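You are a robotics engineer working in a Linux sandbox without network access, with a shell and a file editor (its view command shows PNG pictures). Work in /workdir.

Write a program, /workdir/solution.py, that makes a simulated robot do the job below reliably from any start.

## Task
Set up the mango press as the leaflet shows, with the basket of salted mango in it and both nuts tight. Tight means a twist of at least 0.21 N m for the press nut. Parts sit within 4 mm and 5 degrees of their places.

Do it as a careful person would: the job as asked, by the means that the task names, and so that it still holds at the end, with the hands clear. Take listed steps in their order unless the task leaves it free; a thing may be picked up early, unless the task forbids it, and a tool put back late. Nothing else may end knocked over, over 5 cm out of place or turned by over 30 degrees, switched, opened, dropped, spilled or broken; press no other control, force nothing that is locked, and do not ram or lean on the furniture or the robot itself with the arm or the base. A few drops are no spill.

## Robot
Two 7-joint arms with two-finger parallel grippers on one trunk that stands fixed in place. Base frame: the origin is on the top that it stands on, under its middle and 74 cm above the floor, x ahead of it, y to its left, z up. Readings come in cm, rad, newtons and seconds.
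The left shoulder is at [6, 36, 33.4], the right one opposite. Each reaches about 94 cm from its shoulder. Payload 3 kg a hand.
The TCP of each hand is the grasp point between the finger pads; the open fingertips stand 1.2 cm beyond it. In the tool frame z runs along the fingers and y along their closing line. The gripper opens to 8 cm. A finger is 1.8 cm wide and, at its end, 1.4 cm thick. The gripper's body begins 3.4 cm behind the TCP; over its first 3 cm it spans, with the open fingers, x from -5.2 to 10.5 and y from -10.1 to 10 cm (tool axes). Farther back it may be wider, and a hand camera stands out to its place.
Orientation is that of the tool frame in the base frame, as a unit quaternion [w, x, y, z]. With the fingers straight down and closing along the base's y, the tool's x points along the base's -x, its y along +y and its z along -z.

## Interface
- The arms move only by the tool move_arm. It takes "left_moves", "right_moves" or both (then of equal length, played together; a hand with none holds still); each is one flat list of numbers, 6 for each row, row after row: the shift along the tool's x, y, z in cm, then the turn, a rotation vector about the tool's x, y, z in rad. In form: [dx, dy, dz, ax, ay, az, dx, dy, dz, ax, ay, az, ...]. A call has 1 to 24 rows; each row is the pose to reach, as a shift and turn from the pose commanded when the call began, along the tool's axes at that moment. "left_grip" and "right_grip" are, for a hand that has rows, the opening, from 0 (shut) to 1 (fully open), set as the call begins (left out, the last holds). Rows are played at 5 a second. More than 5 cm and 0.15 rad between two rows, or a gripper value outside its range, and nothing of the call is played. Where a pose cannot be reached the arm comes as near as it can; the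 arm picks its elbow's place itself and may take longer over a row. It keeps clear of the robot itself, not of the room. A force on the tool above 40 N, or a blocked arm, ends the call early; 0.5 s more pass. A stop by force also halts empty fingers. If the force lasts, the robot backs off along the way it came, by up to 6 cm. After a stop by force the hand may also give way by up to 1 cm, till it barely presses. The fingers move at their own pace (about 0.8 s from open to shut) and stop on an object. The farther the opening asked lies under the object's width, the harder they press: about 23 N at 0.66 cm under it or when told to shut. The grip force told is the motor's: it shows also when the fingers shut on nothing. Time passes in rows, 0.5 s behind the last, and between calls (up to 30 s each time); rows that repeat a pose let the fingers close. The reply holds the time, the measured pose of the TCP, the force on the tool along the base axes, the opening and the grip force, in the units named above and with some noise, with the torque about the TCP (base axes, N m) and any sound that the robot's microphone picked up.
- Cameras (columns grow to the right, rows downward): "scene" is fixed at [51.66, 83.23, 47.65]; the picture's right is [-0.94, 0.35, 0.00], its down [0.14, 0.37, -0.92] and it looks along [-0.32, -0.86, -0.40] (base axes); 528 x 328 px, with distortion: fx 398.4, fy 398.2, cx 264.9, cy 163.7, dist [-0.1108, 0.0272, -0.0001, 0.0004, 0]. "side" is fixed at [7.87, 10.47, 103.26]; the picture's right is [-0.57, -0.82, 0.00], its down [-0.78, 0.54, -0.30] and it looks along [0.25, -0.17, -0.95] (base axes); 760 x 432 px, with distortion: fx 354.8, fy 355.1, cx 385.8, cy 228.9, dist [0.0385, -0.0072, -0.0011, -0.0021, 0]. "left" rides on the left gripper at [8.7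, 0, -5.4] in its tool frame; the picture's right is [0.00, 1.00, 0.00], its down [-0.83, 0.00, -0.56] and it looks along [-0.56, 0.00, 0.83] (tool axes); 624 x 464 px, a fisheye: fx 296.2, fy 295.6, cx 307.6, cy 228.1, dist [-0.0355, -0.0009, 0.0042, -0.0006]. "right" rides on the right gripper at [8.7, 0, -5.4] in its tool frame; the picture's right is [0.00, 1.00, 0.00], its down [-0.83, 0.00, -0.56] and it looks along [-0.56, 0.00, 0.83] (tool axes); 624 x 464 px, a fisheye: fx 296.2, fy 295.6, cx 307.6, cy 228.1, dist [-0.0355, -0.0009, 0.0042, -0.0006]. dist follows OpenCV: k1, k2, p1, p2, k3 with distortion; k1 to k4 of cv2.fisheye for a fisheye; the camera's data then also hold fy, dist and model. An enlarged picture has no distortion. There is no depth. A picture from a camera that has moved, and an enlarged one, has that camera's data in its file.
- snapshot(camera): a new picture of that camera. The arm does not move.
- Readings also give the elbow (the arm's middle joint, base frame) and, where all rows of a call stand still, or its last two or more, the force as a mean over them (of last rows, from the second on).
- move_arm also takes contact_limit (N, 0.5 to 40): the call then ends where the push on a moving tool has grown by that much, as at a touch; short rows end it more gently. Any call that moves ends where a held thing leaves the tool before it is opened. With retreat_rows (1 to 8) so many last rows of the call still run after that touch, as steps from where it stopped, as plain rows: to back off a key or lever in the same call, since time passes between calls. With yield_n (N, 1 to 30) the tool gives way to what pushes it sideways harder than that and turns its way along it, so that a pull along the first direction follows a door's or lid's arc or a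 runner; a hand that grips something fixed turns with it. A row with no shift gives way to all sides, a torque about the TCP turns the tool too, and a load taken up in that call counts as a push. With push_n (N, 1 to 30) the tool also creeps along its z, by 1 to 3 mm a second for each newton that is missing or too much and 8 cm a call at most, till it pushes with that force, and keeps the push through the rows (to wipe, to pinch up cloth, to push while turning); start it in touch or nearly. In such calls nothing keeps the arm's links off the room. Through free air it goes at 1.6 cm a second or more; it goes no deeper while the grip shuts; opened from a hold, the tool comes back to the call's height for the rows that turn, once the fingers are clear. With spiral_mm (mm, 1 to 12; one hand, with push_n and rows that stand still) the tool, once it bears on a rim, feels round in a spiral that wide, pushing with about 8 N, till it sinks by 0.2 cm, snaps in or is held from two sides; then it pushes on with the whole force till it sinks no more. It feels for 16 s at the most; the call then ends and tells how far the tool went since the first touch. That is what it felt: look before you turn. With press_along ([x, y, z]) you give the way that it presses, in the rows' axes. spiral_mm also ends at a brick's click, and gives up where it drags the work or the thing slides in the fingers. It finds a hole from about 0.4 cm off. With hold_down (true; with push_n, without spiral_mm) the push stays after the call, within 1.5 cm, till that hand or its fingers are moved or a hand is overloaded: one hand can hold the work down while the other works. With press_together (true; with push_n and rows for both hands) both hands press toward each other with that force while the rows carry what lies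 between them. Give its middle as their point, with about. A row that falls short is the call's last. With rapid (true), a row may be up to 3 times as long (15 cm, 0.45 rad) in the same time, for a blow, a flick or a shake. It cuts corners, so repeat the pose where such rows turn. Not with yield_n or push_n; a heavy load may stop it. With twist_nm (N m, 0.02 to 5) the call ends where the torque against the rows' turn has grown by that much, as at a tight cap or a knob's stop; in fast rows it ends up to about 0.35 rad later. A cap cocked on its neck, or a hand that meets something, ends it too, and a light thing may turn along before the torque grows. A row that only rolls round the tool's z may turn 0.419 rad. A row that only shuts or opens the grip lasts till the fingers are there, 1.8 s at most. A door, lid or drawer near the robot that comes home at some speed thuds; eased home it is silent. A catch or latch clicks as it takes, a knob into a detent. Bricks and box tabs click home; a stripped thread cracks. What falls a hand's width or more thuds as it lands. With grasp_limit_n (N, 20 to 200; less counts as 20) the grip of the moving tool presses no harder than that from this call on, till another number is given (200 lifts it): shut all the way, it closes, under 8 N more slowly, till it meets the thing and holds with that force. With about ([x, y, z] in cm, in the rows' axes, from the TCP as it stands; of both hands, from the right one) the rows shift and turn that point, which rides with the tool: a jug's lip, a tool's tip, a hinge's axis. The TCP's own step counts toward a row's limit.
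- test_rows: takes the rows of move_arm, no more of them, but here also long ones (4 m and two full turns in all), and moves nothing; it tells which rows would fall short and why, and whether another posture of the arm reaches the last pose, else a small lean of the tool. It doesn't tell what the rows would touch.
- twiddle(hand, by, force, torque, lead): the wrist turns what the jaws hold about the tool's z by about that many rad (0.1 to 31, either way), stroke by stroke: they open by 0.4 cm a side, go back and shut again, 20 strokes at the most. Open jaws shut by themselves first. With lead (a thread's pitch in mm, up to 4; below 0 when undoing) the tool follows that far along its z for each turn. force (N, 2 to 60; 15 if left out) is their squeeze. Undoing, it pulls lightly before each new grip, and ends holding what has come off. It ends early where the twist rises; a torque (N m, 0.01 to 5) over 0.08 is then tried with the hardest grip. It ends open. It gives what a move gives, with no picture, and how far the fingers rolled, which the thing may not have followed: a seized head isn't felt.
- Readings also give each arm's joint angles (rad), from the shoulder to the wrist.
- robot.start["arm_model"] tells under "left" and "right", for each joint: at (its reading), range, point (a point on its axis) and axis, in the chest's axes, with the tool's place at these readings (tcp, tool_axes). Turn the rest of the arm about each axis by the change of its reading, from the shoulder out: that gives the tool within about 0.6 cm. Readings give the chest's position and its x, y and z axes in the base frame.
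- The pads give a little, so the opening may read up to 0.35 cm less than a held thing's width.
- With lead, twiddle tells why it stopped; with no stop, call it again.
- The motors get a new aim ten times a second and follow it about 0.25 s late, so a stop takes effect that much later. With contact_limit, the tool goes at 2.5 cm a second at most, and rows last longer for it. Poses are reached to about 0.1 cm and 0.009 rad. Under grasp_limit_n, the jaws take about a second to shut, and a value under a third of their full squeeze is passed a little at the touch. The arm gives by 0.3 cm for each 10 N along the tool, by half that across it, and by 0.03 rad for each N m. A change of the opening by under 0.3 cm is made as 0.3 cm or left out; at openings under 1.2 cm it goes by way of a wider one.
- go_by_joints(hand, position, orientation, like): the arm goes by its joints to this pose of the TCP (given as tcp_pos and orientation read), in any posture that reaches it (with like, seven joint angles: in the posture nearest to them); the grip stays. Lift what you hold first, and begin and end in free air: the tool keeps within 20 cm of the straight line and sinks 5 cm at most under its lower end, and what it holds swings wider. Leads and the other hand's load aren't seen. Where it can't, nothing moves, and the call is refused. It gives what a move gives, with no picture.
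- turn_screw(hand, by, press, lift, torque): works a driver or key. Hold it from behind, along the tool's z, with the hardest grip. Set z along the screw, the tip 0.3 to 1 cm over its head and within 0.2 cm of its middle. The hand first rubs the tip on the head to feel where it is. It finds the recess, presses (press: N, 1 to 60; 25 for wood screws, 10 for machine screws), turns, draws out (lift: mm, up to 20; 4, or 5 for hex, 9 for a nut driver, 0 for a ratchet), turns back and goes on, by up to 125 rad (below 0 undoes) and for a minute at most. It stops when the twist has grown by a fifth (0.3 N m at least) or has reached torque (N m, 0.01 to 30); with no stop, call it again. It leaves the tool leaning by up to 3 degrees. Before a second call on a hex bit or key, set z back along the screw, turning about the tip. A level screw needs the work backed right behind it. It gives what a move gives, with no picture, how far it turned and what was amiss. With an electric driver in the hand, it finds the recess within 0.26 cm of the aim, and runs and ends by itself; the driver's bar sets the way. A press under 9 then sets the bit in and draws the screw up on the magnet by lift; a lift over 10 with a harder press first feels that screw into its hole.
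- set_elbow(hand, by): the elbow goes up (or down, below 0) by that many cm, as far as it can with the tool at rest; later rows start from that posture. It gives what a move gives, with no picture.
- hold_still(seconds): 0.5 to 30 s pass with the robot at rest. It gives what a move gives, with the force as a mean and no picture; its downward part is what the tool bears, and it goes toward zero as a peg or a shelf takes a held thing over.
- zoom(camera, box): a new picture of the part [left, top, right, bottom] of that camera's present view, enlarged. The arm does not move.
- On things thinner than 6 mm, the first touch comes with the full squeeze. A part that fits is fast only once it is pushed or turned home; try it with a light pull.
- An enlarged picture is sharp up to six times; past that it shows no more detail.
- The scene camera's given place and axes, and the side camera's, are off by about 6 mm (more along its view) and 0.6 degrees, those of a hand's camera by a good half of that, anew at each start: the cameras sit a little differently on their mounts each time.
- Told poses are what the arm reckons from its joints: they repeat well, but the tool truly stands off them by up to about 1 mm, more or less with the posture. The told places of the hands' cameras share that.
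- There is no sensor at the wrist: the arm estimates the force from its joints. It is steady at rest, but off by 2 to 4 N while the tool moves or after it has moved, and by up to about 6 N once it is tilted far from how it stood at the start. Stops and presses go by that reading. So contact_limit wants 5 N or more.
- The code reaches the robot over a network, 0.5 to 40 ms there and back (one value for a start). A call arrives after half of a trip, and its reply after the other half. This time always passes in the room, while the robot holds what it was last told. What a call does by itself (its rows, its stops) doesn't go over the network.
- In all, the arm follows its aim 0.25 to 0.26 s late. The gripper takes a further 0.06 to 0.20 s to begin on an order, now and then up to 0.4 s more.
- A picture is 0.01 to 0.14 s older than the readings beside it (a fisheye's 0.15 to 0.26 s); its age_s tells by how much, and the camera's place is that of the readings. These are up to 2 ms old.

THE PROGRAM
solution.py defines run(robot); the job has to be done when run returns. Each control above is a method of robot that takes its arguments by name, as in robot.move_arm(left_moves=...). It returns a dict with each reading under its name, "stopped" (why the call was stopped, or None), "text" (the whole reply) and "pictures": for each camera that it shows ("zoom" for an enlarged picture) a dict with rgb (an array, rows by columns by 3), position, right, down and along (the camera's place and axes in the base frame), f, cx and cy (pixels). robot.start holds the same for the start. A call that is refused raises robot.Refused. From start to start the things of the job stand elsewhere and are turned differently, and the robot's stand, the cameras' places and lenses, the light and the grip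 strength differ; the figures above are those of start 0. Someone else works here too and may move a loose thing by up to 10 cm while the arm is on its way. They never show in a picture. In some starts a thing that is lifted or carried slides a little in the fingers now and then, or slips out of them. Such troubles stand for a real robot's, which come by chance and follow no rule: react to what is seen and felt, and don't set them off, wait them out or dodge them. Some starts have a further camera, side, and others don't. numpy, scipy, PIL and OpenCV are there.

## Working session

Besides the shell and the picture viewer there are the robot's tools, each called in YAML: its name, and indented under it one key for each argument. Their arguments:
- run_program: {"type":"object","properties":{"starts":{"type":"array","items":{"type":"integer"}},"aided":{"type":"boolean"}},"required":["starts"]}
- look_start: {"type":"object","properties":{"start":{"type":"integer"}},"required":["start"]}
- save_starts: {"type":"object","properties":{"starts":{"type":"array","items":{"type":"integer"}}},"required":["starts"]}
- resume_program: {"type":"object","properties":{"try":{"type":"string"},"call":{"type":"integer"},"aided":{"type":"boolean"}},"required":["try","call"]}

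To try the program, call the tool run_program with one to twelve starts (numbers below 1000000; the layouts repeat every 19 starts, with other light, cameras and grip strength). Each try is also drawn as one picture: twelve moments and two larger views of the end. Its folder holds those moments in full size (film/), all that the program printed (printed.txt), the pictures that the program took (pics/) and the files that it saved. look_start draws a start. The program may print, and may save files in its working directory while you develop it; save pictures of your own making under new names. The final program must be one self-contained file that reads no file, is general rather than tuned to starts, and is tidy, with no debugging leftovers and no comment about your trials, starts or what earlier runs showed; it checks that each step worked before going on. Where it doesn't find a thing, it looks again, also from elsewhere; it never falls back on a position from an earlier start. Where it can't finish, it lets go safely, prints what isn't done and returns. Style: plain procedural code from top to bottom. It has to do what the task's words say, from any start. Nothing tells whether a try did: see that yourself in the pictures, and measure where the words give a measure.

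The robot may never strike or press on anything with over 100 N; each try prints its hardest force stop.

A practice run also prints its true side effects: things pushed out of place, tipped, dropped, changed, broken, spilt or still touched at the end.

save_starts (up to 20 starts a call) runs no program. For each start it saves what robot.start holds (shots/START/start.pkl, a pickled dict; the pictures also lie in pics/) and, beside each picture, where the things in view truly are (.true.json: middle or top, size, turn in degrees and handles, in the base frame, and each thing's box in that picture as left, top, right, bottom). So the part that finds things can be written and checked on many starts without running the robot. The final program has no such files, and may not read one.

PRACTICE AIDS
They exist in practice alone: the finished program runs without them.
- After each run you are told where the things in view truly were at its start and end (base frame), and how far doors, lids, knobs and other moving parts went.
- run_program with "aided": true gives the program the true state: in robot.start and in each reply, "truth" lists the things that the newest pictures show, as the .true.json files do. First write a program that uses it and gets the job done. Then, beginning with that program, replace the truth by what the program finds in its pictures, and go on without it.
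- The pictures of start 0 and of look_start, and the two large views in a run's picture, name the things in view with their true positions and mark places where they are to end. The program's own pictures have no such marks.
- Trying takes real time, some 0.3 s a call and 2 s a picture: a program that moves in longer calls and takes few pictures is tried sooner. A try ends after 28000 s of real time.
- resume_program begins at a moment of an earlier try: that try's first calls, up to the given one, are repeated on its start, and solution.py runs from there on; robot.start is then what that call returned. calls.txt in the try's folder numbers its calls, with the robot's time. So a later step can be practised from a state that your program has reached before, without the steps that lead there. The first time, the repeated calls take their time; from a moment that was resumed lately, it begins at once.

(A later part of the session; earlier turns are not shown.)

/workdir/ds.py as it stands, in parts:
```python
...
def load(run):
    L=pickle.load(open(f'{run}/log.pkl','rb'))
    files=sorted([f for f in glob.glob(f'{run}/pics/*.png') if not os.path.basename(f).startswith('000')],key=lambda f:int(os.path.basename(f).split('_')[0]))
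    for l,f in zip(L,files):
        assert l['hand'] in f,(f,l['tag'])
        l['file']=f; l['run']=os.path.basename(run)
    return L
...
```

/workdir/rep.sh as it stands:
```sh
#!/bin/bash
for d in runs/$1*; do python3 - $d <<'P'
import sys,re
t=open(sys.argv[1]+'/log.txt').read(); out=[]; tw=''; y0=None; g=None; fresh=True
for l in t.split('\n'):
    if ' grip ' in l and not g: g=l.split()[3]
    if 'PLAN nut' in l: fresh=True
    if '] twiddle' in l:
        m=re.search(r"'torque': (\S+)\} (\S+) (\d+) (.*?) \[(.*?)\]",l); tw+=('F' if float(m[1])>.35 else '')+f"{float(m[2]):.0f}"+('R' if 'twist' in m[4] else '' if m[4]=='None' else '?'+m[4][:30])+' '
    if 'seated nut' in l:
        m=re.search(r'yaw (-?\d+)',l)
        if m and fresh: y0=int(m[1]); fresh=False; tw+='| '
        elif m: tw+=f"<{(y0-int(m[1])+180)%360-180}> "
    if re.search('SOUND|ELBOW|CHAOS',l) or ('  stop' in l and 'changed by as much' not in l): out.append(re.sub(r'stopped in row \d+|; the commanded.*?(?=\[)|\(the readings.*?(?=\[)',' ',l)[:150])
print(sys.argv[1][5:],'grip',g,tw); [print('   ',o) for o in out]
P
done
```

run_program:
  starts: [107,104,41,69,89,90]
  aided: true

```text
start 107: the program ran to its end; ended at 1066 s after 645 calls; force stops 0; side effects: none; picture: runs/053_start107/film.png
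truly, at the start (base frame, cm): brine dish middle [38.2, 22.8, 2.1], turned -90.0 degrees; mango basket middle [38.8, -16.2, 4.3], turned -90.0 degrees; pressing plate middle [23.4, 20.7, 2.3], turned -173.0 degrees; pressure block middle [35.0, 33.3, 3.5], turned 157.0 degrees; press bar middle [21.7, -26.1, 1.6], turned -48.0 degrees; press nut middle [23.9, -10.8, 1.5], turned 155.0 degrees; press nut middle [39.2, -25.6, 1.5], turned 177.0 degrees; mango press leaflet middle [58.2, 11.3, 13.3], turned -93.0 degrees; press bed middle [33.0, 3.3, 8.6], turned -90.0 degrees; press work board middle [33.0, 3.3, 0.4], turned -90.0 degrees
truly, at the end (base frame, cm): brine dish middle [33.0, 3.3, 4.2], turned -121.0 degrees; mango basket middle [33.1, 3.3, 6.8], turned -89.0 degrees; pressing plate middle [33.2, 3.3, 10.0], turned -149.0 degrees; pressure block middle [33.1, 3.2, 12.0], turned 167.0 degrees; press bar middle [33.0, 3.3, 14.6], turned -90.0 degrees; press nut middle [33.1, 11.1, 16.1], turned -175.0 degrees; press nut middle [32.9, -4.5, 16.1], turned -124.0 degrees; mango press leaflet middle [58.2, 11.3, 13.3], turned -93.0 degrees
Trying the block again: the block has been moved.
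The mango press is set up, and both nuts are tight.

start 104: the program ran to its end; ended at 1011 s after 600 calls; force stops 0; side effects: none; picture: runs/053_start104/film.png
truly, at the start (base frame, cm): brine dish middle [38.2, 12.8, 2.1], turned -90.0 degrees; mango basket middle [38.8, -26.2, 4.3], turned -90.0 degrees; pressing plate middle [27.5, 13.2, 2.3], turned 171.0 degrees; pressure block middle [38.3, 21.9, 3.5], turned -70.0 degrees; press bar middle [23.8, -28.9, 1.6], turned -90.0 degrees; press nut middle [43.3, -35.7, 1.5], turned -82.0 degrees; press nut middle [31.5, -28.1, 1.5], turned 119.0 degrees; mango press leaflet middle [58.6, 3.4, 13.3], turned -87.0 degrees; press bed middle [33.0, -6.7, 8.6], turned -90.0 degrees; press work board middle [33.0, -6.7, 0.4], turned -90.0 degrees
truly, at the end (base frame, cm): brine dish middle [32.8, -6.7, 4.2], turned -121.0 degrees; mango basket middle [32.8, -6.7, 6.8], turned -58.0 degrees; pressing plate middle [32.8, -6.7, 10.0], turned -150.0 degrees; pressure block middle [32.7, -6.7, 12.0], turned -35.0 degrees; press bar middle [32.8, -6.7, 14.6], turned -92.0 degrees; press nut middle [32.5, -14.5, 16.1], turned 44.0 degrees; press nut middle [33.1, 1.1, 16.1], turned 114.0 degrees; mango press leaflet middle [58.6, 3.4, 13.3], turned -87.0 degrees
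Trying the block again: the block has been moved.
The mango press is set up, and both nuts are tight.

start 41: the program ran to its end; ended at 995 s after 567 calls; force stops 0; side effects: none; picture: runs/053_start41/film.png
truly, at the start (base frame, cm): brine dish middle [38.2, 22.8, 2.1], turned -90.0 degrees; mango basket middle [38.8, -16.2, 4.3], turned -90.0 degrees; pressing plate middle [26.0, 21.8, 2.3], turned -90.0 degrees; pressure block middle [22.2, 13.8, 3.5], turned -158.0 degrees; press bar middle [23.8, -18.9, 1.6], turned -90.0 degrees; press nut middle [22.4, -3.8, 1.5], turned 80.0 degrees; press nut middle [30.5, -25.7, 1.5], turned -90.0 degrees; mango press leaflet middle [56.8, -4.5, 13.3], turned -89.0 degrees; press bed middle [33.0, 3.3, 8.6], turned -90.0 degrees
truly, at the end (base frame, cm): brine dish middle [32.7, 3.3, 4.2], turned -79.0 degrees; mango basket middle [32.6, 3.4, 6.8], turned -91.0 degrees; pressing plate middle [32.6, 3.4, 10.0], turned -66.0 degrees; pressure block middle [32.5, 3.3, 12.0], turned 136.0 degrees; press bar middle [32.6, 3.2, 14.6], turned -92.0 degrees; press nut middle [32.4, -4.5, 16.1], turned -18.0 degrees; press nut middle [32.9, 11.1, 16.1], turned -100.0 degrees; mango press leaflet middle [56.8, -4.5, 13.3], turned -89.0 degrees
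The mango press is set up, and both nuts are tight.

start 69: the program ran to its end; ended at 1078 s after 621 calls; force stops 0; side effects: none; picture: runs/053_start69/film.png
truly, at the start (base frame, cm): brine dish middle [38.2, 22.8, 2.1], turned -90.0 degrees; mango basket middle [38.8, -16.2, 4.3], turned -90.0 degrees; pressing plate middle [23.4, 20.7, 2.3], turned -173.0 degrees; pressure block middle [35.0, 33.3, 3.5], turned 157.0 degrees; press bar middle [21.7, -26.1, 1.6], turned -48.0 degrees; press nut middle [23.9, -10.8, 1.5], turned 155.0 degrees; press nut middle [39.2, -25.6, 1.5], turned 177.0 degrees; mango press leaflet middle [58.2, 11.3, 13.3], turned -93.0 degrees; press bed middle [33.0, 3.3, 8.6], turned -90.0 degrees; press work board middle [33.0, 3.3, 0.4], turned -90.0 degrees
truly, at the end (base frame, cm): brine dish middle [32.8, 3.3, 4.2], turned -123.0 degrees; mango basket middle [32.8, 3.3, 6.8], turned -95.0 degrees; pressing plate middle [32.8, 3.3, 10.0], turned -150.0 degrees; pressure block middle [32.8, 3.3, 12.0], turned 165.0 degrees; press bar middle [32.8, 3.4, 14.6], turned -92.0 degrees; press nut middle [32.5, -4.5, 16.1], turned 147.0 degrees; press nut middle [33.0, 11.1, 16.1], turned -126.0 degrees; mango press leaflet middle [58.2, 11.3, 13.3], turned -93.0 degrees
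Trying the basket again: while lifting the basket: stopped in row 8 (right hand): the held thing left the tool.
The mango press is set up, and both nuts are tight.

start 89: the program ran to its end; ended at 12 s after 6 calls; force stops 0; side effects: none; picture: runs/053_start89/film.png
truly, at the start (base frame, cm): brine dish middle [33.2, 22.8, 2.1], turned -90.0 degrees; mango basket middle [33.8, -16.2, 4.3], turned -90.0 degrees; pressing plate middle [21.0, 21.8, 2.3], turned -90.0 degrees; pressure block middle [32.0, 32.7, 3.5], turned -116.0 degrees; press bar middle [18.8, -18.9, 1.6], turned -90.0 degrees; press nut middle [33.3, -26.8, 1.5], turned 42.0 degrees; press nut middle [17.1, -2.5, 1.5], turned -106.0 degrees; mango press leaflet middle [53.8, -8.0, 13.3], turned -89.0 degrees; press bed middle [28.0, 3.3, 8.6], turned -90.0 degrees; press work board middle [28.0, 3.3, 0.4], turned -90.0 degrees
truly, at the end (base frame, cm): brine dish middle [33.2, 22.8, 2.1], turned -90.0 degrees; mango basket middle [33.8, -16.2, 4.3], turned -90.0 degrees; pressing plate middle [21.0, 21.8, 2.3], turned -90.0 degrees; pressure block middle [32.0, 32.7, 3.5], turned -116.0 degrees; press bar middle [18.8, -18.9, 1.6], turned -90.0 degrees; press nut middle [33.3, -26.8, 1.5], turned 42.0 degrees; press nut middle [17.1, -2.5, 1.5], turned -106.0 degrees; mango press leaflet middle [53.8, -8.0, 13.3], turned -89.0 degrees; press bed middle [28.0, 3.3, 8.6], turned -90.0 degrees; press work board middle [28.0, 3.3, 0.4], turned -90.0 degrees
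Stopped: while going to look at the board: stopped in row 9 (right hand): the arm was blocked (forearm on something outside). Not done: dish, basket, plate, block, bar, nut, nut.

start 90: the program ran to its end; ended at 1018 s after 592 calls; force stops 0; side effects: none; picture: runs/053_start90/film.png
truly, at the start (base frame, cm): brine dish middle [38.2, 22.8, 2.1], turned -90.0 degrees; mango basket middle [37.4, -14.4, 4.3], turned -169.0 degrees; pressing plate middle [21.8, 23.0, 2.3], turned 33.0 degrees; pressure block middle [21.2, 13.2, 3.5], turned -68.0 degrees; press bar middle [23.8, -18.9, 1.6], turned -90.0 degrees; press nut middle [30.0, -13.2, 1.5], turned -90.0 degrees; press nut middle [36.2, -24.8, 1.5], turned 2.0 degrees; mango press leaflet middle [60.2, 10.0, 13.3], turned -89.0 degrees; press bed middle [33.0, 3.3, 8.6], turned -90.0 degrees; press work board middle [33.0, 3.3, 0.4], turned -90.0 degrees
truly, at the end (base frame, cm): brine dish middle [33.0, 3.4, 4.2], turned 179.0 degrees; mango basket middle [33.0, 3.3, 6.8], turned -141.0 degrees; pressing plate middle [33.0, 3.4, 10.0], turned 27.0 degrees; pressure block middle [33.0, 3.3, 12.0], turned -132.0 degrees; press bar middle [32.9, 3.3, 14.6], turned -91.0 degrees; press nut middle [32.8, -4.5, 16.1], turned -129.0 degrees; press nut middle [33.1, 11.1, 16.1], turned -4.0 degrees; mango press leaflet middle [60.2, 10.0, 13.3], turned -89.0 degrees
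Trying the dish again: the dish has been moved.
The mango press is set up, and both nuts are tight.
```

```bash
cd /workdir && ./rep.sh 053; cat runs/053_start89/log.txt runs/053_start89/calls.txt; cat > t_sup.py <<'E'
import sys,glob,re,ds,numpy as np,collections
D=collections.defaultdict(list)
for r in glob.glob(f'runs/{sys.argv[1]}*'):
    try: L=ds.load(r)
    except Exception: continue
    last=None
    for l in open(r+'/log.txt'):
        m=re.match(r'\[\d+ p(\d+)\]\s+held (\w+) \[.*foot \S+ (\S+) open',l)
        if m: D[m[2],L[int(m[1])-1]['tag'],'first' if last!=m[2] else ''].append(float(m[3])); last=m[2]
        m=re.match(r'\[\d+ p(\d+)\]\s+seated (\w+) \[.*?\] \S+ (\S+) ',l)
        if m: D[m[2],'seated',''].append(float(m[3]))
for k in sorted(D): print(k,len(D[k]),np.percentile(D[k],[0,10,50]).round(2))
E
python3 t_sup.py 053; cat runs/053_start89/pics/000_right.json | cut -c1-200
```

```text
053_start104 grip 34.6 | <0> 18 <-76> 18 <-151> 3R <14> <14> <15> <16> <16> <16> <18> <19> <19> | <0> <0> 18 <-78> 18 <-152> 3R <11> <11> <17> <18> <21> <24> <24> <25> <25> 
053_start107 grip 36.5 | <0> 18 <-79> 18 <-158> 4R <46> <46> <50> <53> <53> <54> <55> <55> <55> | <0> 18 <-76> 18 <-158> 4R <9> <9> <16> <16> <16> <16> <16> <17> <17> 
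    [400 p53]   stop move_arm   (left hand): it sank and bears again, or is held from two sides [33.01, -2.28, 15.27] [-0.2, -0.4, 1.6]
053_start41 grip 20.3 | <0> 18 <-75> 18 <-152> 5R <10> <10> <10> <12> <13> <13> <13> <14> <14> | <0> 18 <-70> 18 <-160> 4R <9> <9> <10> <11> <12> <12> <12> <13> <13> 
053_start69 grip 28.9 | <0> 18 <-78> 18 <-157> 5R <11> <11> <17> <17> <18> <18> <19> <19> <19> | <0> 18 <-81> 18 <-169> 7R <9> <9> <15> <16> <18> <18> <18> <18> <18> 
    [148 p17]   stop move_arm   (right hand): the held thing left the tool [34.92, -15.3, 19.03] [-2.1, 1.1, 0.3]
053_start89 grip None 
    [8 p0]   stop move_arm   (right hand): the arm was blocked (forearm on something outside) [43.97, 27.04, 34.0] [0.6, -0.8, -0.4]
053_start90 grip 32.1 | <0> 18 <-76> 18 <-152> 3R <10> <10> <18> <20> <21> <21> <22> <22> <22> | <0> 18 <-77> 18 <-157> 3R <10> <10> <18> <18> <20> <21> <22> <23> <23> 
[8 p0]   stop move_arm stopped in row 9 (right hand): the arm was blocked (forearm on something outside); the commanded pose is now t [43.97, 27.04, 34.0] [0.6, -0.8, -0.4]
[8 p0] LET GO while going to look at the board: stopped in row 9 (right hand): the arm was blocked (forearm on something outside)
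1 1.0 s move_arm
2 3.3 s move_arm
3 4.6 s move_arm
4 7.9 s move_arm
5 10.2 s move_arm
6 11.5 s move_arm
('bar', 'check_hold', '') 16 [0.65 0.67 0.74]
('bar', 'check_hold', 'first') 5 [0.71 0.72 0.75]
('bar', 'is_home', '') 8 [0.66 0.7  0.74]
('bar', 'seated', '') 5 [0.78 0.78 0.81]
('basket', 'check_hold', '') 10 [0.59 0.6  0.63]
('basket', 'check_hold', 'first') 5 [0.58 0.58 0.6 ]
('basket', 'is_home', '') 5 [0.51 0.53 0.58]
('basket', 'seated', '') 5 [0.54 0.56 0.6 ]
('block', 'check_hold', '') 10 [0.49 0.49 0.6 ]
('block', 'check_hold', 'first') 5 [0.5  0.51 0.59]
('block', 'is_home', '') 5 [0.42 0.44 0.51]
('block', 'seated', '') 5 [0.58 0.58 0.62]
('dish', 'check_hold', '') 10 [0.65 0.67 0.71]
('dish', 'check_hold', 'first') 5 [0.63 0.66 0.71]
('dish', 'is_home', '') 5 [0.63 0.65 0.67]
('dish', 'seated', '') 5 [0.63 0.65 0.68]
('nut', 'check_hold', '') 30 [0.57 0.6  0.66]
('nut', 'is_home', '') 10 [0.51 0.56 0.64]
('nut', 'pick_up', '') 5 [0.6  0.6  0.64]
('nut', 'pick_up', 'first') 5 [0.58 0.6  0.66]
('nut', 'seated', '') 111 [0.51 0.57 0.66]
('plate', 'check_hold', '') 10 [0.5  0.51 0.57]
('plate', 'check_hold', 'first') 5 [0.56 0.59 0.64]
('plate', 'is_home', '') 5 [0.31 0.32 0.35]
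('plate', 'seated', '') 5 [0.51 0.53 0.59]
{"position": [39.52, -5.1, 41.16], "right": [0.0015, 1.0, 0.0005], "down": [0.8272, -0.0015, 0.562], "along": [0.562, -0.0004, -0.8272], "f": 296.2, "cx": 307.6, "cy": 228.1, "fy": 295.6, "dist": [-0.
```

View /workdir/runs/053_start89/film.png

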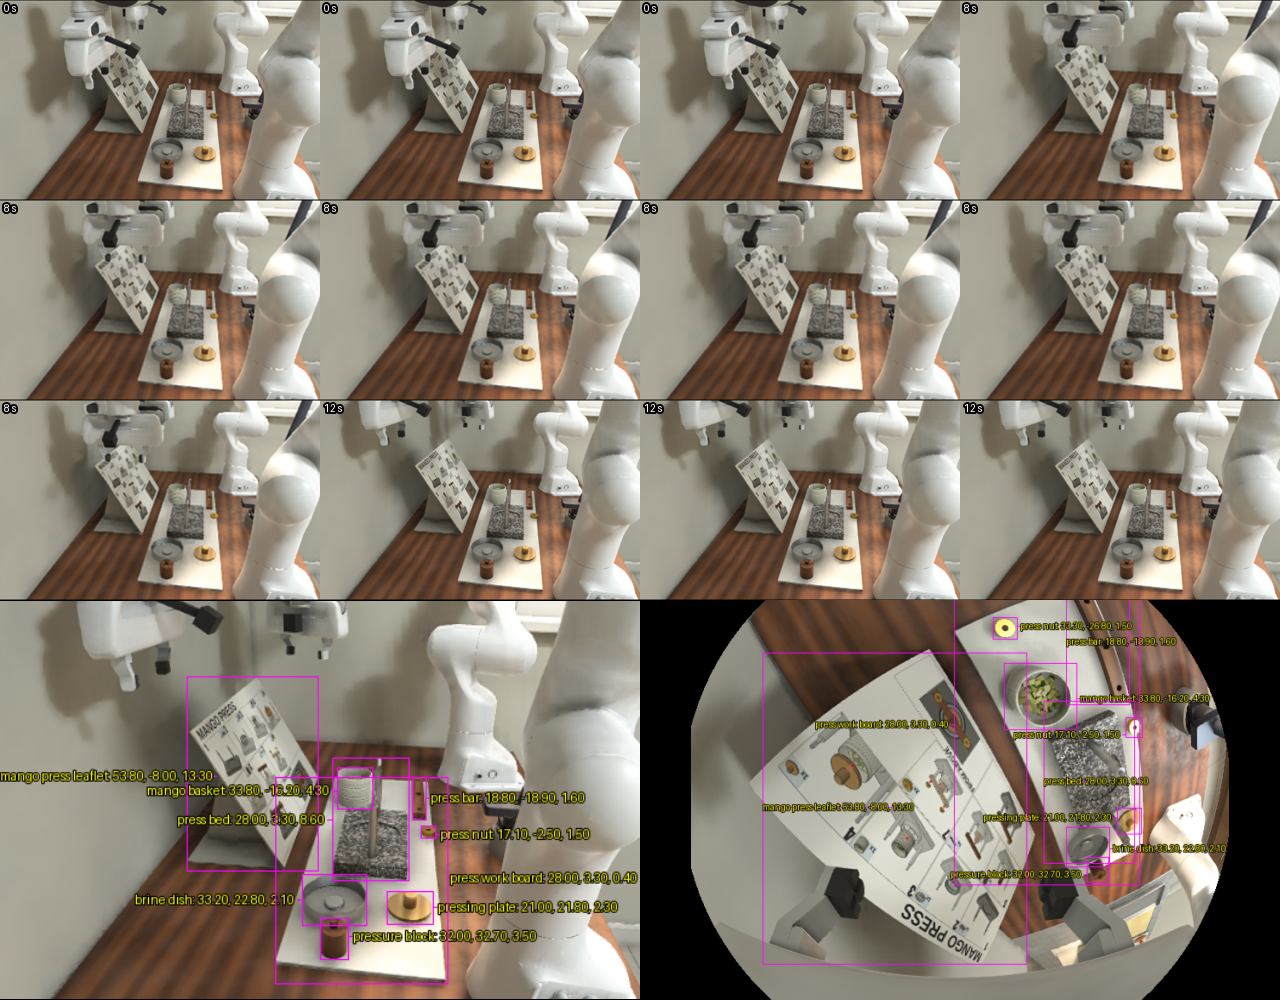

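```bash
cd /workdir && cat src/a_head.py src/b_arm.py
```

```text
"""Sets up the mango press: dish, basket, plate, block, bar, then both nuts tight.

The hand cameras find each thing by laying a model of its edges on the picture. A part is
measured again before the grasp, in the fingers, and on its seat; what went wrong is redone.

Lengths are in cm, angles in rad, poses are 4 x 4 matrices in the base frame.
A part's frame lies in the middle of its foot, with z up.
"""
from itertools import product
from types import SimpleNamespace as Record

import cv2
import numpy as np
from scipy.spatial.transform import Rotation

DEG = np.pi / 180
HANDS = ("left", "right")
SIDE = {"left": 1, "right": -1}
SHOULDER = {"left": np.array([6.0, 36.0, 33.4]), "right": np.array([6.0, -36.0, 33.4])}
FLIP = np.diag([-1.0, 1.0, -1.0, 1.0])  # a tool that points straight down
WRIST = 20.7  # from the grasp point back to the wrist
ROWS = 24  # of one call, at the most
TRAVEL = 21.0  # a height at which the empty hand clears the press
SURE = 0.35  # the least merit of a fit that counts as seen

BOARD_TOP = 0.8
POST = 7.8  # from the middle of the bed to each post
POST_TOP = 16.5
NUT_SEAT = 15.4
PITCH_MM = 1.25
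TIGHT_NM = 0.24  # the 0.21 N m of a tight nut, and a margin for the reading's noise

# A shape is a list of tiers: (x, y, size, bottom, top). The size is a radius or a
# pair of half lengths.
SHAPES = {
    "board": [(0, 0, (12.0, 33.0), 0, 0.8)],
    "bed": [(0, 0, (6.6, 10.8), 0.05, 2.6)]
    + [(0, y, *tier) for y in (-POST, POST) for tier in ((0.8, 2.6, 12.97), (0.4, 12.97, 15.6))],
    "dish": [(0, 0, 5.2, 0.25, 2.57)],
    "basket": [(0, 0, 4.0, 0.05, 6.95)],
    "plate": [(0, 0, 3.6, 0.12, 0.8), (0, 0, 1.1, 0.8, 2.82)],
    "block": [(0, 0, 2.0, 0.05, 4.36), (0, 0, 0.6, 4.4, 5.25)],
    "bar": [(0, 0, (9.8, 1.4), 0, 1.6)],
    "nut": [(0, 0, 1.47, 0.4, 1.38), (0, 0, 0.88, 0.04, 0.35)],
    "upturned nut": [(0, 0, 1.5, 0.08, 0.92), (0, 0, 0.88, 1.05, 1.36)],
}

# Further edges on top faces: (x, y, size, z).
MARKS = {
    "dish": [(0, 0, 5.0, 2.6)],
    "basket": [(0, 0, 3.75, 7.0)],
    "plate": [(0, 0, 0.9, 3.0)],
    "block": [(0, 0, 0.4, 5.4)],
    "bar": [(-POST, 0, 0.55, 1.6), (0, 0, 0.7, 1.6), (POST, 0, 0.55, 1.6)],
    "nut": [(0, 0, 0.42, 1.38), (0, 0, 0.5, 0.04)],
    "upturned nut": [(0, 0, 0.5, 1.36)],
}

# The colour seen from above, with the board as white: the ranges of its hue (degrees from red)
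# and of its saturation.
GREY, BROWN, BRASS = ((-180, 180), (0, 0.14)), ((10, 52), (0.12, 2)), ((66, 100), (0.2, 2))
TINTS = {"board": ((-180, 180), (0, 0.45)), "bed": GREY, "dish": GREY, "basket": ((72, 150), (0.14, 2)),
         "plate": ((52, 69), (0.2, 2)), "block": BROWN, "bar": BROWN, "nut": BRASS, "upturned nut": BRASS}

# How each part is taken and set down.
#   grip: height of the grasp point over its foot
#   width: of the part between the pads
#   offsets: of its middle from the grasp point, along the tool's x and y
#   leans, yaw_step: the leans of the hand and the step between its yaws at the pick, in degrees
#   yaws: of the hand at the press, in degrees
#   entry, seat: height of its foot where it meets the press and where it comes to rest
PARTS = {
    "dish": Record(height=2.6, grip=2.1, width=0.3, offsets=[(0, 5.1), (0, -5.1)],
                   leans=(0,), yaw_step=15, yaws=(-105, -90, -75, 75, 90, 105), entry=3.4, seat=2.9),
    "basket": Record(height=7.0, grip=6.5, width=0.3, offsets=[(0, 3.88), (0, -3.88)],
                     leans=(0,), yaw_step=15, yaws=(-105, -90, -75, 75, 90, 105), entry=4.6, seat=3.3),
    "plate": Record(height=3.0, grip=2.5, width=2.2, offsets=[(0, 0)],
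                    leans=(0, -10, 10, -20, 20), yaw_step=15, yaws=(-130, -50, 50, 130), entry=10.3, seat=8.5),
    "block": Record(height=5.4, grip=3.6, width=4.0, offsets=[(0, 0)],
                    leans=(0, -12, 12, -24, 24), yaw_step=15, yaws=(-130, -50, 50, 130), entry=11.5, seat=9.3),
    "bar": Record(height=1.6, grip=1.4, width=2.8, offsets=[(x, 0) for x in (0, -3, 3, -5.5, 5.5, -8, 8)],
                  leans=(0, -8, 8, -14, 14), yaw_step=180, yaws=(-90, 90), entry=POST_TOP, seat=13.8),
    "nut": Record(height=1.4, grip=1.35, width=2.9, offsets=[(0, 0)],
                  leans=range(-30, 21, 10), yaw_step=5, yaws=range(-180, 180, 30), entry=POST_TOP, seat=16.1),
}

# How a part that lies on its side is stood up: the hand's yaw to its axis, its first and its last lean.
RIGHTINGS = {"block": [(0, 42, -20), (180, 20, -42)],
             "nut": [(0, 16, -16), (0, 32, 0), (180, 16, -16), (180, 0, -32)]}


class Trouble(Exception):
    """A step cannot be finished."""


# ---------------------------------------------------------------- geometry

def frame(x=0.0, y=0.0, z=0.0, yaw=0.0):
    c, s = np.cos(yaw), np.sin(yaw)
    return np.array([[c, -s, 0, x], [s, c, 0, y], [0, 0, 1, z], [0, 0, 0, 1]])


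def nudge(shift_and_turn):
    pose = frame(*shift_and_turn[:3])
    pose[:3, :3] = Rotation.from_rotvec(shift_and_turn[3:]).as_matrix()
    return pose


def pitch(angle):
    return nudge([0, 0, 0, 0, angle, 0])


def inverse(pose):
    return np.linalg.inv(pose)


def apply(pose, points):
    return points @ pose[:3, :3].T + pose[:3, 3]


def turn_of(pose):
    return Rotation.from_matrix(pose[:3, :3]).as_rotvec()


def yaw_of(pose):
    return np.arctan2(pose[1, 0], pose[0, 0])


def tilt_of(pose):
    return np.arccos(min(1.0, abs(pose[2, 2])))


def on_its_side(pose):
    return tilt_of(pose) > 60 * DEG


def wrap(angle):
    return (angle + np.pi) % (2 * np.pi) - np.pi


def apart(a, b):
    """Level distance between two poses."""
    return np.linalg.norm(a[:2, 3] - b[:2, 3])


def at_height(pose, z):
    return frame(z=z - pose[2, 3]) @ pose


def drawn_back(pose, z):
    """The tool's pose, moved along its own axis to that height."""
    return pose @ frame(z=(z - pose[2, 3]) / pose[2, 2])


def outline(size, spacing):
    """Points round a circle or a rectangle, and their outward normals."""
    if np.isscalar(size):
        count = 4 * max(3, round(np.pi * size / 2 / spacing))
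        angles = (np.arange(count) + 0.5) * 2 * np.pi / count
        normals = np.stack([np.cos(angles), np.sin(angles), 0 * angles], -1)
        return size * normals, normals
    points, normals = [], []
    for axis in (0, 1):
        count = max(3, round(2 * size[1 - axis] / spacing))
        for sign in (-1, 1):
            normal = sign * np.eye(3)[axis]
            for along in ((np.arange(count) + 0.5) * 2 / count - 1) * size[1 - axis]:
                points.append(size[axis] * normal + along * np.eye(3)[1 - axis])
                normals.append(normal)
    return np.array(points), np.array(normals)


# ---------------------------------------------------------------- moving the arms

def call(job, control, **arguments):
    """Gives the robot's reply and keeps its readings. A refused call counts as stopped."""
    try:
        reply = getattr(job.robot, control)(**arguments)
    except job.robot.Refused as refusal:
        return {"stopped": f"{control} was refused ({refusal})"}
    if "left_tcp_pos" in reply:
        job.readings = reply
    return reply


def tool(job, hand):
    w, x, y, z = job.readings[hand + "_orientation"]
    pose = frame(*job.readings[hand + "_tcp_pos"])
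    pose[:3, :3] = Rotation.from_quat([x, y, z, w]).as_matrix()
    return pose


def opening(job, hand):
    return job.readings[hand + "_opening"]


def azimuth(hand, pose):
    x, y = pose[:2, 3] - SHOULDER[hand][:2]
    return np.arctan2(y, x)


def wrist_turn(hand, pose):
    """How far the last joint stands from the middle of its range at this pose."""
    return wrap(yaw_of(pose @ FLIP) - azimuth(hand, pose) + SIDE[hand] * 45 * DEG)


def upright_joints(hand, pose):
    """The joint angles that reach this pose with the elbow straight up."""
    out = np.linalg.norm(pose[:2, 3] - SHOULDER[hand][:2]) - 8.8
    up = pose[2, 3] + WRIST - SHOULDER[hand][2]
    span = np.hypot(out, up)
    lean = np.arctan2(out, up) - np.arccos(np.clip((span ** 2 - 476) / (65.4 * span), -1, 1))
    bend = np.arccos(np.clip((span ** 2 - 2614) / 2570, -1, 1))
    shoulder, elbow = lean - 0.255, bend + 0.467
    return [-SIDE[hand] * azimuth(hand, pose), shoulder, 0.0, elbow, 0.0, np.pi - shoulder - elbow,
            SIDE[hand] * wrist_turn(hand, pose) - 45 * DEG]


def between(hand, start, goal, step, turn_step=0.13):
    """Poses along the straight way, turning the way that the wrist's range allows."""
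    spin = (azimuth(hand, goal) + wrist_turn(hand, goal)
            - azimuth(hand, start) - wrist_turn(hand, start))
    lean = turn_of(frame(yaw=-spin) @ goal @ inverse(start))
    shift = goal[:3, 3] - start[:3, 3]
    count = 1 + int(max(np.linalg.norm(shift) / step, (abs(spin) + np.linalg.norm(lean)) / turn_step))
    poses = []
    for t in np.arange(1, count + 1) / count:
        pose = frame(yaw=t * spin) @ nudge(np.r_[0, 0, 0, t * lean]) @ start
        pose[:3, 3] = start[:3, 3] + t * shift
        poses.append(pose)
    return poses


def rows_for(start, poses):
    """The poses as rows for move_arm, counted from the start."""
    rows, last = [], np.zeros(3)
    for pose in poses:
        relative = inverse(start) @ pose
        turn = turn_of(relative)
        if np.linalg.norm(turn - last) > np.pi:
            turn = turn - 2 * np.pi * turn / np.linalg.norm(turn)
        rows += [float(value) for value in (*relative[:3, 3], *turn)]
        last = turn
    return rows


def play(job, hand, poses, **options):
    """Runs through the poses in one call; tells why the arm stopped early, or None."""
    return call(job, "move_arm", **{hand + "_moves": rows_for(tool(job, hand), poses)}, **options)["stopped"]


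def move(job, hand, goal, step=3.0, **options):
    """Goes straight to the goal; tells why the arm stopped early, or None."""
    for _ in range(6):
        poses = between(hand, tool(job, hand), goal, step)
        stopped = play(job, hand, poses[:ROWS], **options)
        if stopped:
            return stopped
        if len(poses) <= ROWS:
            break
    return "the arm fell short" if np.linalg.norm(tool(job, hand)[:3, 3] - goal[:3, 3]) > 0.7 else None


def roll(job, hand, angle, step=0.41, **options):
    """Turns the hand about its own axis; tells why it stopped early, or None."""
    angles = np.linspace(0, angle, 2 + int(abs(angle) / step))[1:]
    rows = [float(value) for each in angles for value in (0, 0, 0, 0, 0, each)]
    return call(job, "move_arm", **{hand + "_moves": rows}, **options)["stopped"]


def unwind(job, hand):
    """Rolls the hand till its last joint is in the middle of its range."""
    return roll(job, hand, SIDE[hand] * (job.readings[hand + "_joint angles"][6] + 45 * DEG))


def settle(job, hand, goal):
    """Takes out what is left of the error after a move."""
    for _ in range(3):
        error = inverse(tool(job, hand)) @ goal
        if np.linalg.norm(error[:3, 3]) < 0.03 and np.linalg.norm(turn_of(error)) < 0.003:
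            break
        stopped = move(job, hand, goal, step=0.5)
        if stopped:
            return stopped
    return None


def set_jaws(job, hand, width, force=200):
    """Opens or shuts the fingers where the hand stands, with that force at the most."""
    order = {hand + "_moves": [0.0] * 6, hand + "_grip": float(np.clip(width / 8, 0, 1))}
    call(job, "move_arm", grasp_limit_n=force, **order)


def rise(job, hand, z, step=2.0):
    """Draws the hand back along its fingers to that height, unless it is there already."""
    here = tool(job, hand)
    return move(job, hand, drawn_back(here, z), step) if here[2, 3] < z - 0.5 else None


def swing_to(job, hand, goal, posture):
    """Goes to the goal by the joints, into the posture nearest to this one."""
    x, y, z, w = Rotation.from_matrix(goal[:3, :3]).as_quat().tolist()
    return call(job, "go_by_joints", hand=hand, position=goal[:3, 3].tolist(), orientation=[w, x, y, z],
                like=[float(angle) for angle in posture])["stopped"]


def straighten_elbow(job, hand):
    """An elbow that has swung aside would swing out farther as the arm draws back."""
    way = azimuth(hand, tool(job, hand) @ frame(z=-WRIST))
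    x, y, _ = job.readings[hand + "_elbow"] - SHOULDER[hand]
    if abs(y * np.cos(way) - x * np.sin(way)) < (4 if hand == "right" else 10):
        return None
    stopped = rise(job, hand, TRAVEL + 6)
    if not stopped and swing_to(job, hand, tool(job, hand), upright_joints(hand, tool(job, hand))):
        return call(job, "set_elbow", hand=hand, by=20)["stopped"]
    return stopped


def travel(job, hand, goal):
    """Takes the empty hand over the press to a pose in free air, in legs that keep the elbow in check."""
    stopped = rise(job, hand, TRAVEL)
    for _ in range(8):
        stopped = stopped or straighten_elbow(job, hand)
        poses = between(hand, tool(job, hand), goal, 3.5)
        if stopped or len(poses) <= 8:
            break
        stopped = play(job, hand, poses[:min(len(poses) - 4, 10)])
    return stopped or move(job, hand, goal, 3.5)


def must(stopped, doing):
    if stopped:
        raise Trouble(f"while {doing}: {stopped.split(';')[0]}")


def pointing_down(x, y, z, yaw):
    return frame(x, y, z, yaw) @ FLIP


def aside(hand):
    return pointing_down(58, 26 * SIDE[hand], 39, 0)


def other(hand):
    return "left" if hand == "right" else "right"


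# ---------------------------------------------------------------- planning

def carry_height(name):
    return max(TRAVEL, POST_TOP + 2.0 + PARTS[name].grip)


def free_width(name):
    return PARTS[name].width + 2.0


def obstacles(job, but=None):
    """Points on all that the hand has to keep clear of: the parts, the leaflet and the robot's mast."""
    things = [("bed", job.bed)] + job.loose + [(name, job.bed @ pose) for name, pose in job.built]
    points = [apply(pose, outline(size, 0.5)[0] + [x, y, z])
              for name, pose in things if pose is not but
              for x, y, size, bottom, top in SHAPES[name] for z in np.arange(top, bottom, -3)]
    if but is not None and but[2, 3] < BOARD_TOP / 2:
        points.append(apply(job.board, outline(SHAPES["board"][0][2], 0.5)[0] + [0, 0, BOARD_TOP]))
    y, z = (grid.ravel() for grid in np.meshgrid(np.arange(-36.0, 37), np.arange(0.0, 27)))
    leaflet = apply(job.board, np.stack([12.8 + 0.53 * z, y, z], -1))
    mast = [outline(size, 0.5)[0] + [0, 0, z] for size, z in ((5.8, 6), ((7.8, 2.4), 12), (2.0, 20), (2.0, 30))]
    return np.vstack(points + mast + [leaflet])


def clearance(hand, pose, width, points):
    """The least gap between those points and the hand and wrist at this pose."""
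    in_hand = apply(inverse(pose), points)
    in_arm = apply(frame(yaw=azimuth(hand, pose) - yaw_of(pose @ FLIP)), in_hand)
    in_finger = np.where([False, True, False], np.abs(in_hand) - width / 2, in_hand)
    # Each piece: its range in x and in y, a rounding, and how far it reaches along z.
    pieces = [
        (in_finger, (-0.9, 0.9), (-1.0, 1.4), 0, 1.2),
        (in_finger, (-1.2, 1.2), (-1.0, 2.8), 0, -0.6),
        (in_hand, (-2.6, 2.6), (-10.2, 10.2), 0, -3.4),
        (in_hand, (0.0, 10.6), (-1.7, 1.7), 0, -3.4),
        (in_hand, (-5.3, 0.0), (-1.7, 1.7), 0, -4.5),
        (in_hand, (0.0, 0.0), (0.0, 4.2), 5.0, -9.0),
        (in_arm, (0.0, 10.0), (-3.0, 3.0), 5.5, -15.0),
    ]
    gaps = []
    for local, (x0, x1), (y0, y1), rounding, low in pieces:
        beyond = np.maximum(np.maximum([x0, y0] - local[:, :2], local[:, :2] - [x1, y1]), 0)
        gaps.append(np.maximum(np.linalg.norm(beyond, axis=1) - rounding, local[:, 2] - low).min())
    return min(gaps)


def clears_wall(job, hand, pose):
    """Neither the right elbow nor the wrist may come near the wall beside the table."""
    lean = 32.7 * np.sin(upright_joints(hand, pose)[1] + 0.255)
    elbow, wrist = SHOULDER[hand][1] + lean * np.sin(azimuth(hand, pose)), (pose @ frame(z=-WRIST))[1, 3]
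    return hand == "left" or min(elbow, wrist) > job.board[1, 3] - 48.5


def in_reach(job, hand, waypoints):
    """Whether the hand can go through these poses from where it is."""
    start = last = tool(job, hand)
    if last[2, 3] < TRAVEL - 0.5:
        waypoints = [drawn_back(last, TRAVEL)] + waypoints
    poses = []
    for pose in waypoints:
        if abs(wrist_turn(hand, pose)) > 155 * DEG:
            return False
        if not all(clears_wall(job, hand, on_way) for on_way in between(hand, last, pose, 5.0, 9.0)):
            return False
        poses += between(hand, last, pose, 99.0, 1.5)
        last = pose
    reply = call(job, "test_rows", **{hand + "_moves": rows_for(start, poses)})
    return not reply["stopped"] and "fall short" not in reply["text"]


def awkwardness(hand, pose, width, points):
    """A cost for working at this pose; infinite where the hand has no room."""
    room = clearance(hand, pose, width, points)
    if room < 0.4:
        return np.inf
    distance = np.linalg.norm((pose @ frame(z=-WRIST))[:2, 3] - SHOULDER[hand][:2])
    return (4 / min(room, 3.0) + (wrist_turn(hand, pose) / (100 * DEG)) ** 2
            + max(0, 36 - distance, distance - 66) / 3 + 10 * (distance < 32))


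def carries(job, name, place, seat):
    """The ways to take a part to its seat: the hand, its hold, and its yaw at both ends."""
    part, width, points = PARTS[name], free_width(name), obstacles(job, but=place)
    for hand, (x, y), lean in product(HANDS, part.offsets, part.leans):
        grip = part.grip + 1.2 * (np.cos(lean * DEG) - 1) + 0.9 * abs(np.sin(lean * DEG))
        hold = pitch(lean * DEG) @ frame(x, y, grip) @ FLIP
        seats = [frame(*seat[:3, 3], yaw * DEG) for yaw in part.yaws]
        rests = [job.bed @ turned @ inverse(hold) for turned in seats]
        rest_costs = [awkwardness(hand, rest, width, points[points[:, 2] > rest[2, 3]]) for rest in rests]
        for yaw in np.arange(0, 360, part.yaw_step) * DEG:
            grasp = place @ frame(yaw=yaw) @ inverse(hold)
            cost = awkwardness(hand, grasp, width, points) + x ** 2 / 12 + max(x, 0) / 4 + abs(lean) / 5
            for turned, rest, rest_cost in zip(seats, rests, rest_costs):
                swing = abs(wrap(yaw_of(turned) - yaw - yaw_of(place))) * (3 if name == "bar" else 0.2)
                yield Record(cost=cost + rest_cost + swing, hand=hand, hold=hold, first_hold=hold,
                             grasp=grasp, rest=rest, seat=turned)


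def rightings(job, name, place):
    """The ways to stand up a part that lies on its side: the hand takes it leaning one way and leans over."""
    _, _, _, bottom, top = SHAPES[name][0]
    middle, points = frame(z=0.25) @ place @ frame(z=(bottom + top) / 2), obstacles(job, but=place)
    for hand, (yaw, *leans) in product(HANDS, RIGHTINGS[name]):
        grasp, rest = (middle @ pitch((lean - 90) * DEG) @ pointing_down(0, 0, 0, yaw * DEG) for lean in leans)
        cost = sum(awkwardness(hand, pose, free_width(name), points) for pose in (grasp, rest))
        yield Record(cost=cost, hand=hand, grasp=grasp, rest=rest)


def choose(job, name, ways):
    """The handiest of those ways that an arm can follow. Those like one tried in vain come last."""
    ways, height = [way for way in ways if way.cost < np.inf], carry_height(name)
    for way in ways:
        way.name = name
        way.cost += (way.hand != job.hand) / 2
        way.cost += 10 * sum(way.hand == old.hand and np.abs(way.grasp - old.grasp).max() < 0.5 for old in job.tried)
    ways.sort(key=lambda way: way.cost)
    for hand in dict.fromkeys(way.hand for way in ways):
        take_turn(job, hand)
        failed = []
        for way in ways:
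            if way.hand != hand or any(pose is way.grasp or pose is way.rest for pose in failed):
                continue
            above = drawn_back(way.grasp, height)
            if not in_reach(job, hand, [above, way.grasp]):
                failed.append(way.grasp)
            elif not in_reach(job, hand, [above, at_height(way.rest, height), way.rest]):
                failed.append(way.rest)
            else:
                return way
    job.loose = []
    raise Trouble(f"neither hand can get at the {name}")


def take_turn(job, hand):
    """Makes this the working hand; the other one waits aside."""
    idle = other(hand)
    if np.linalg.norm(tool(job, idle)[:3, 3] - aside(idle)[:3, 3]) > 1:
        must(travel(job, idle, aside(idle)), f"taking the {idle} arm aside")
    job.hand = hand


def go_to(job, options):
    """Takes the first hand that can follow its waypoints to the first of them, and names it."""
    for hand, waypoints in options:
        take_turn(job, hand)
        if in_reach(job, hand, waypoints) and not travel(job, hand, waypoints[0]):
            return hand
    return None
```

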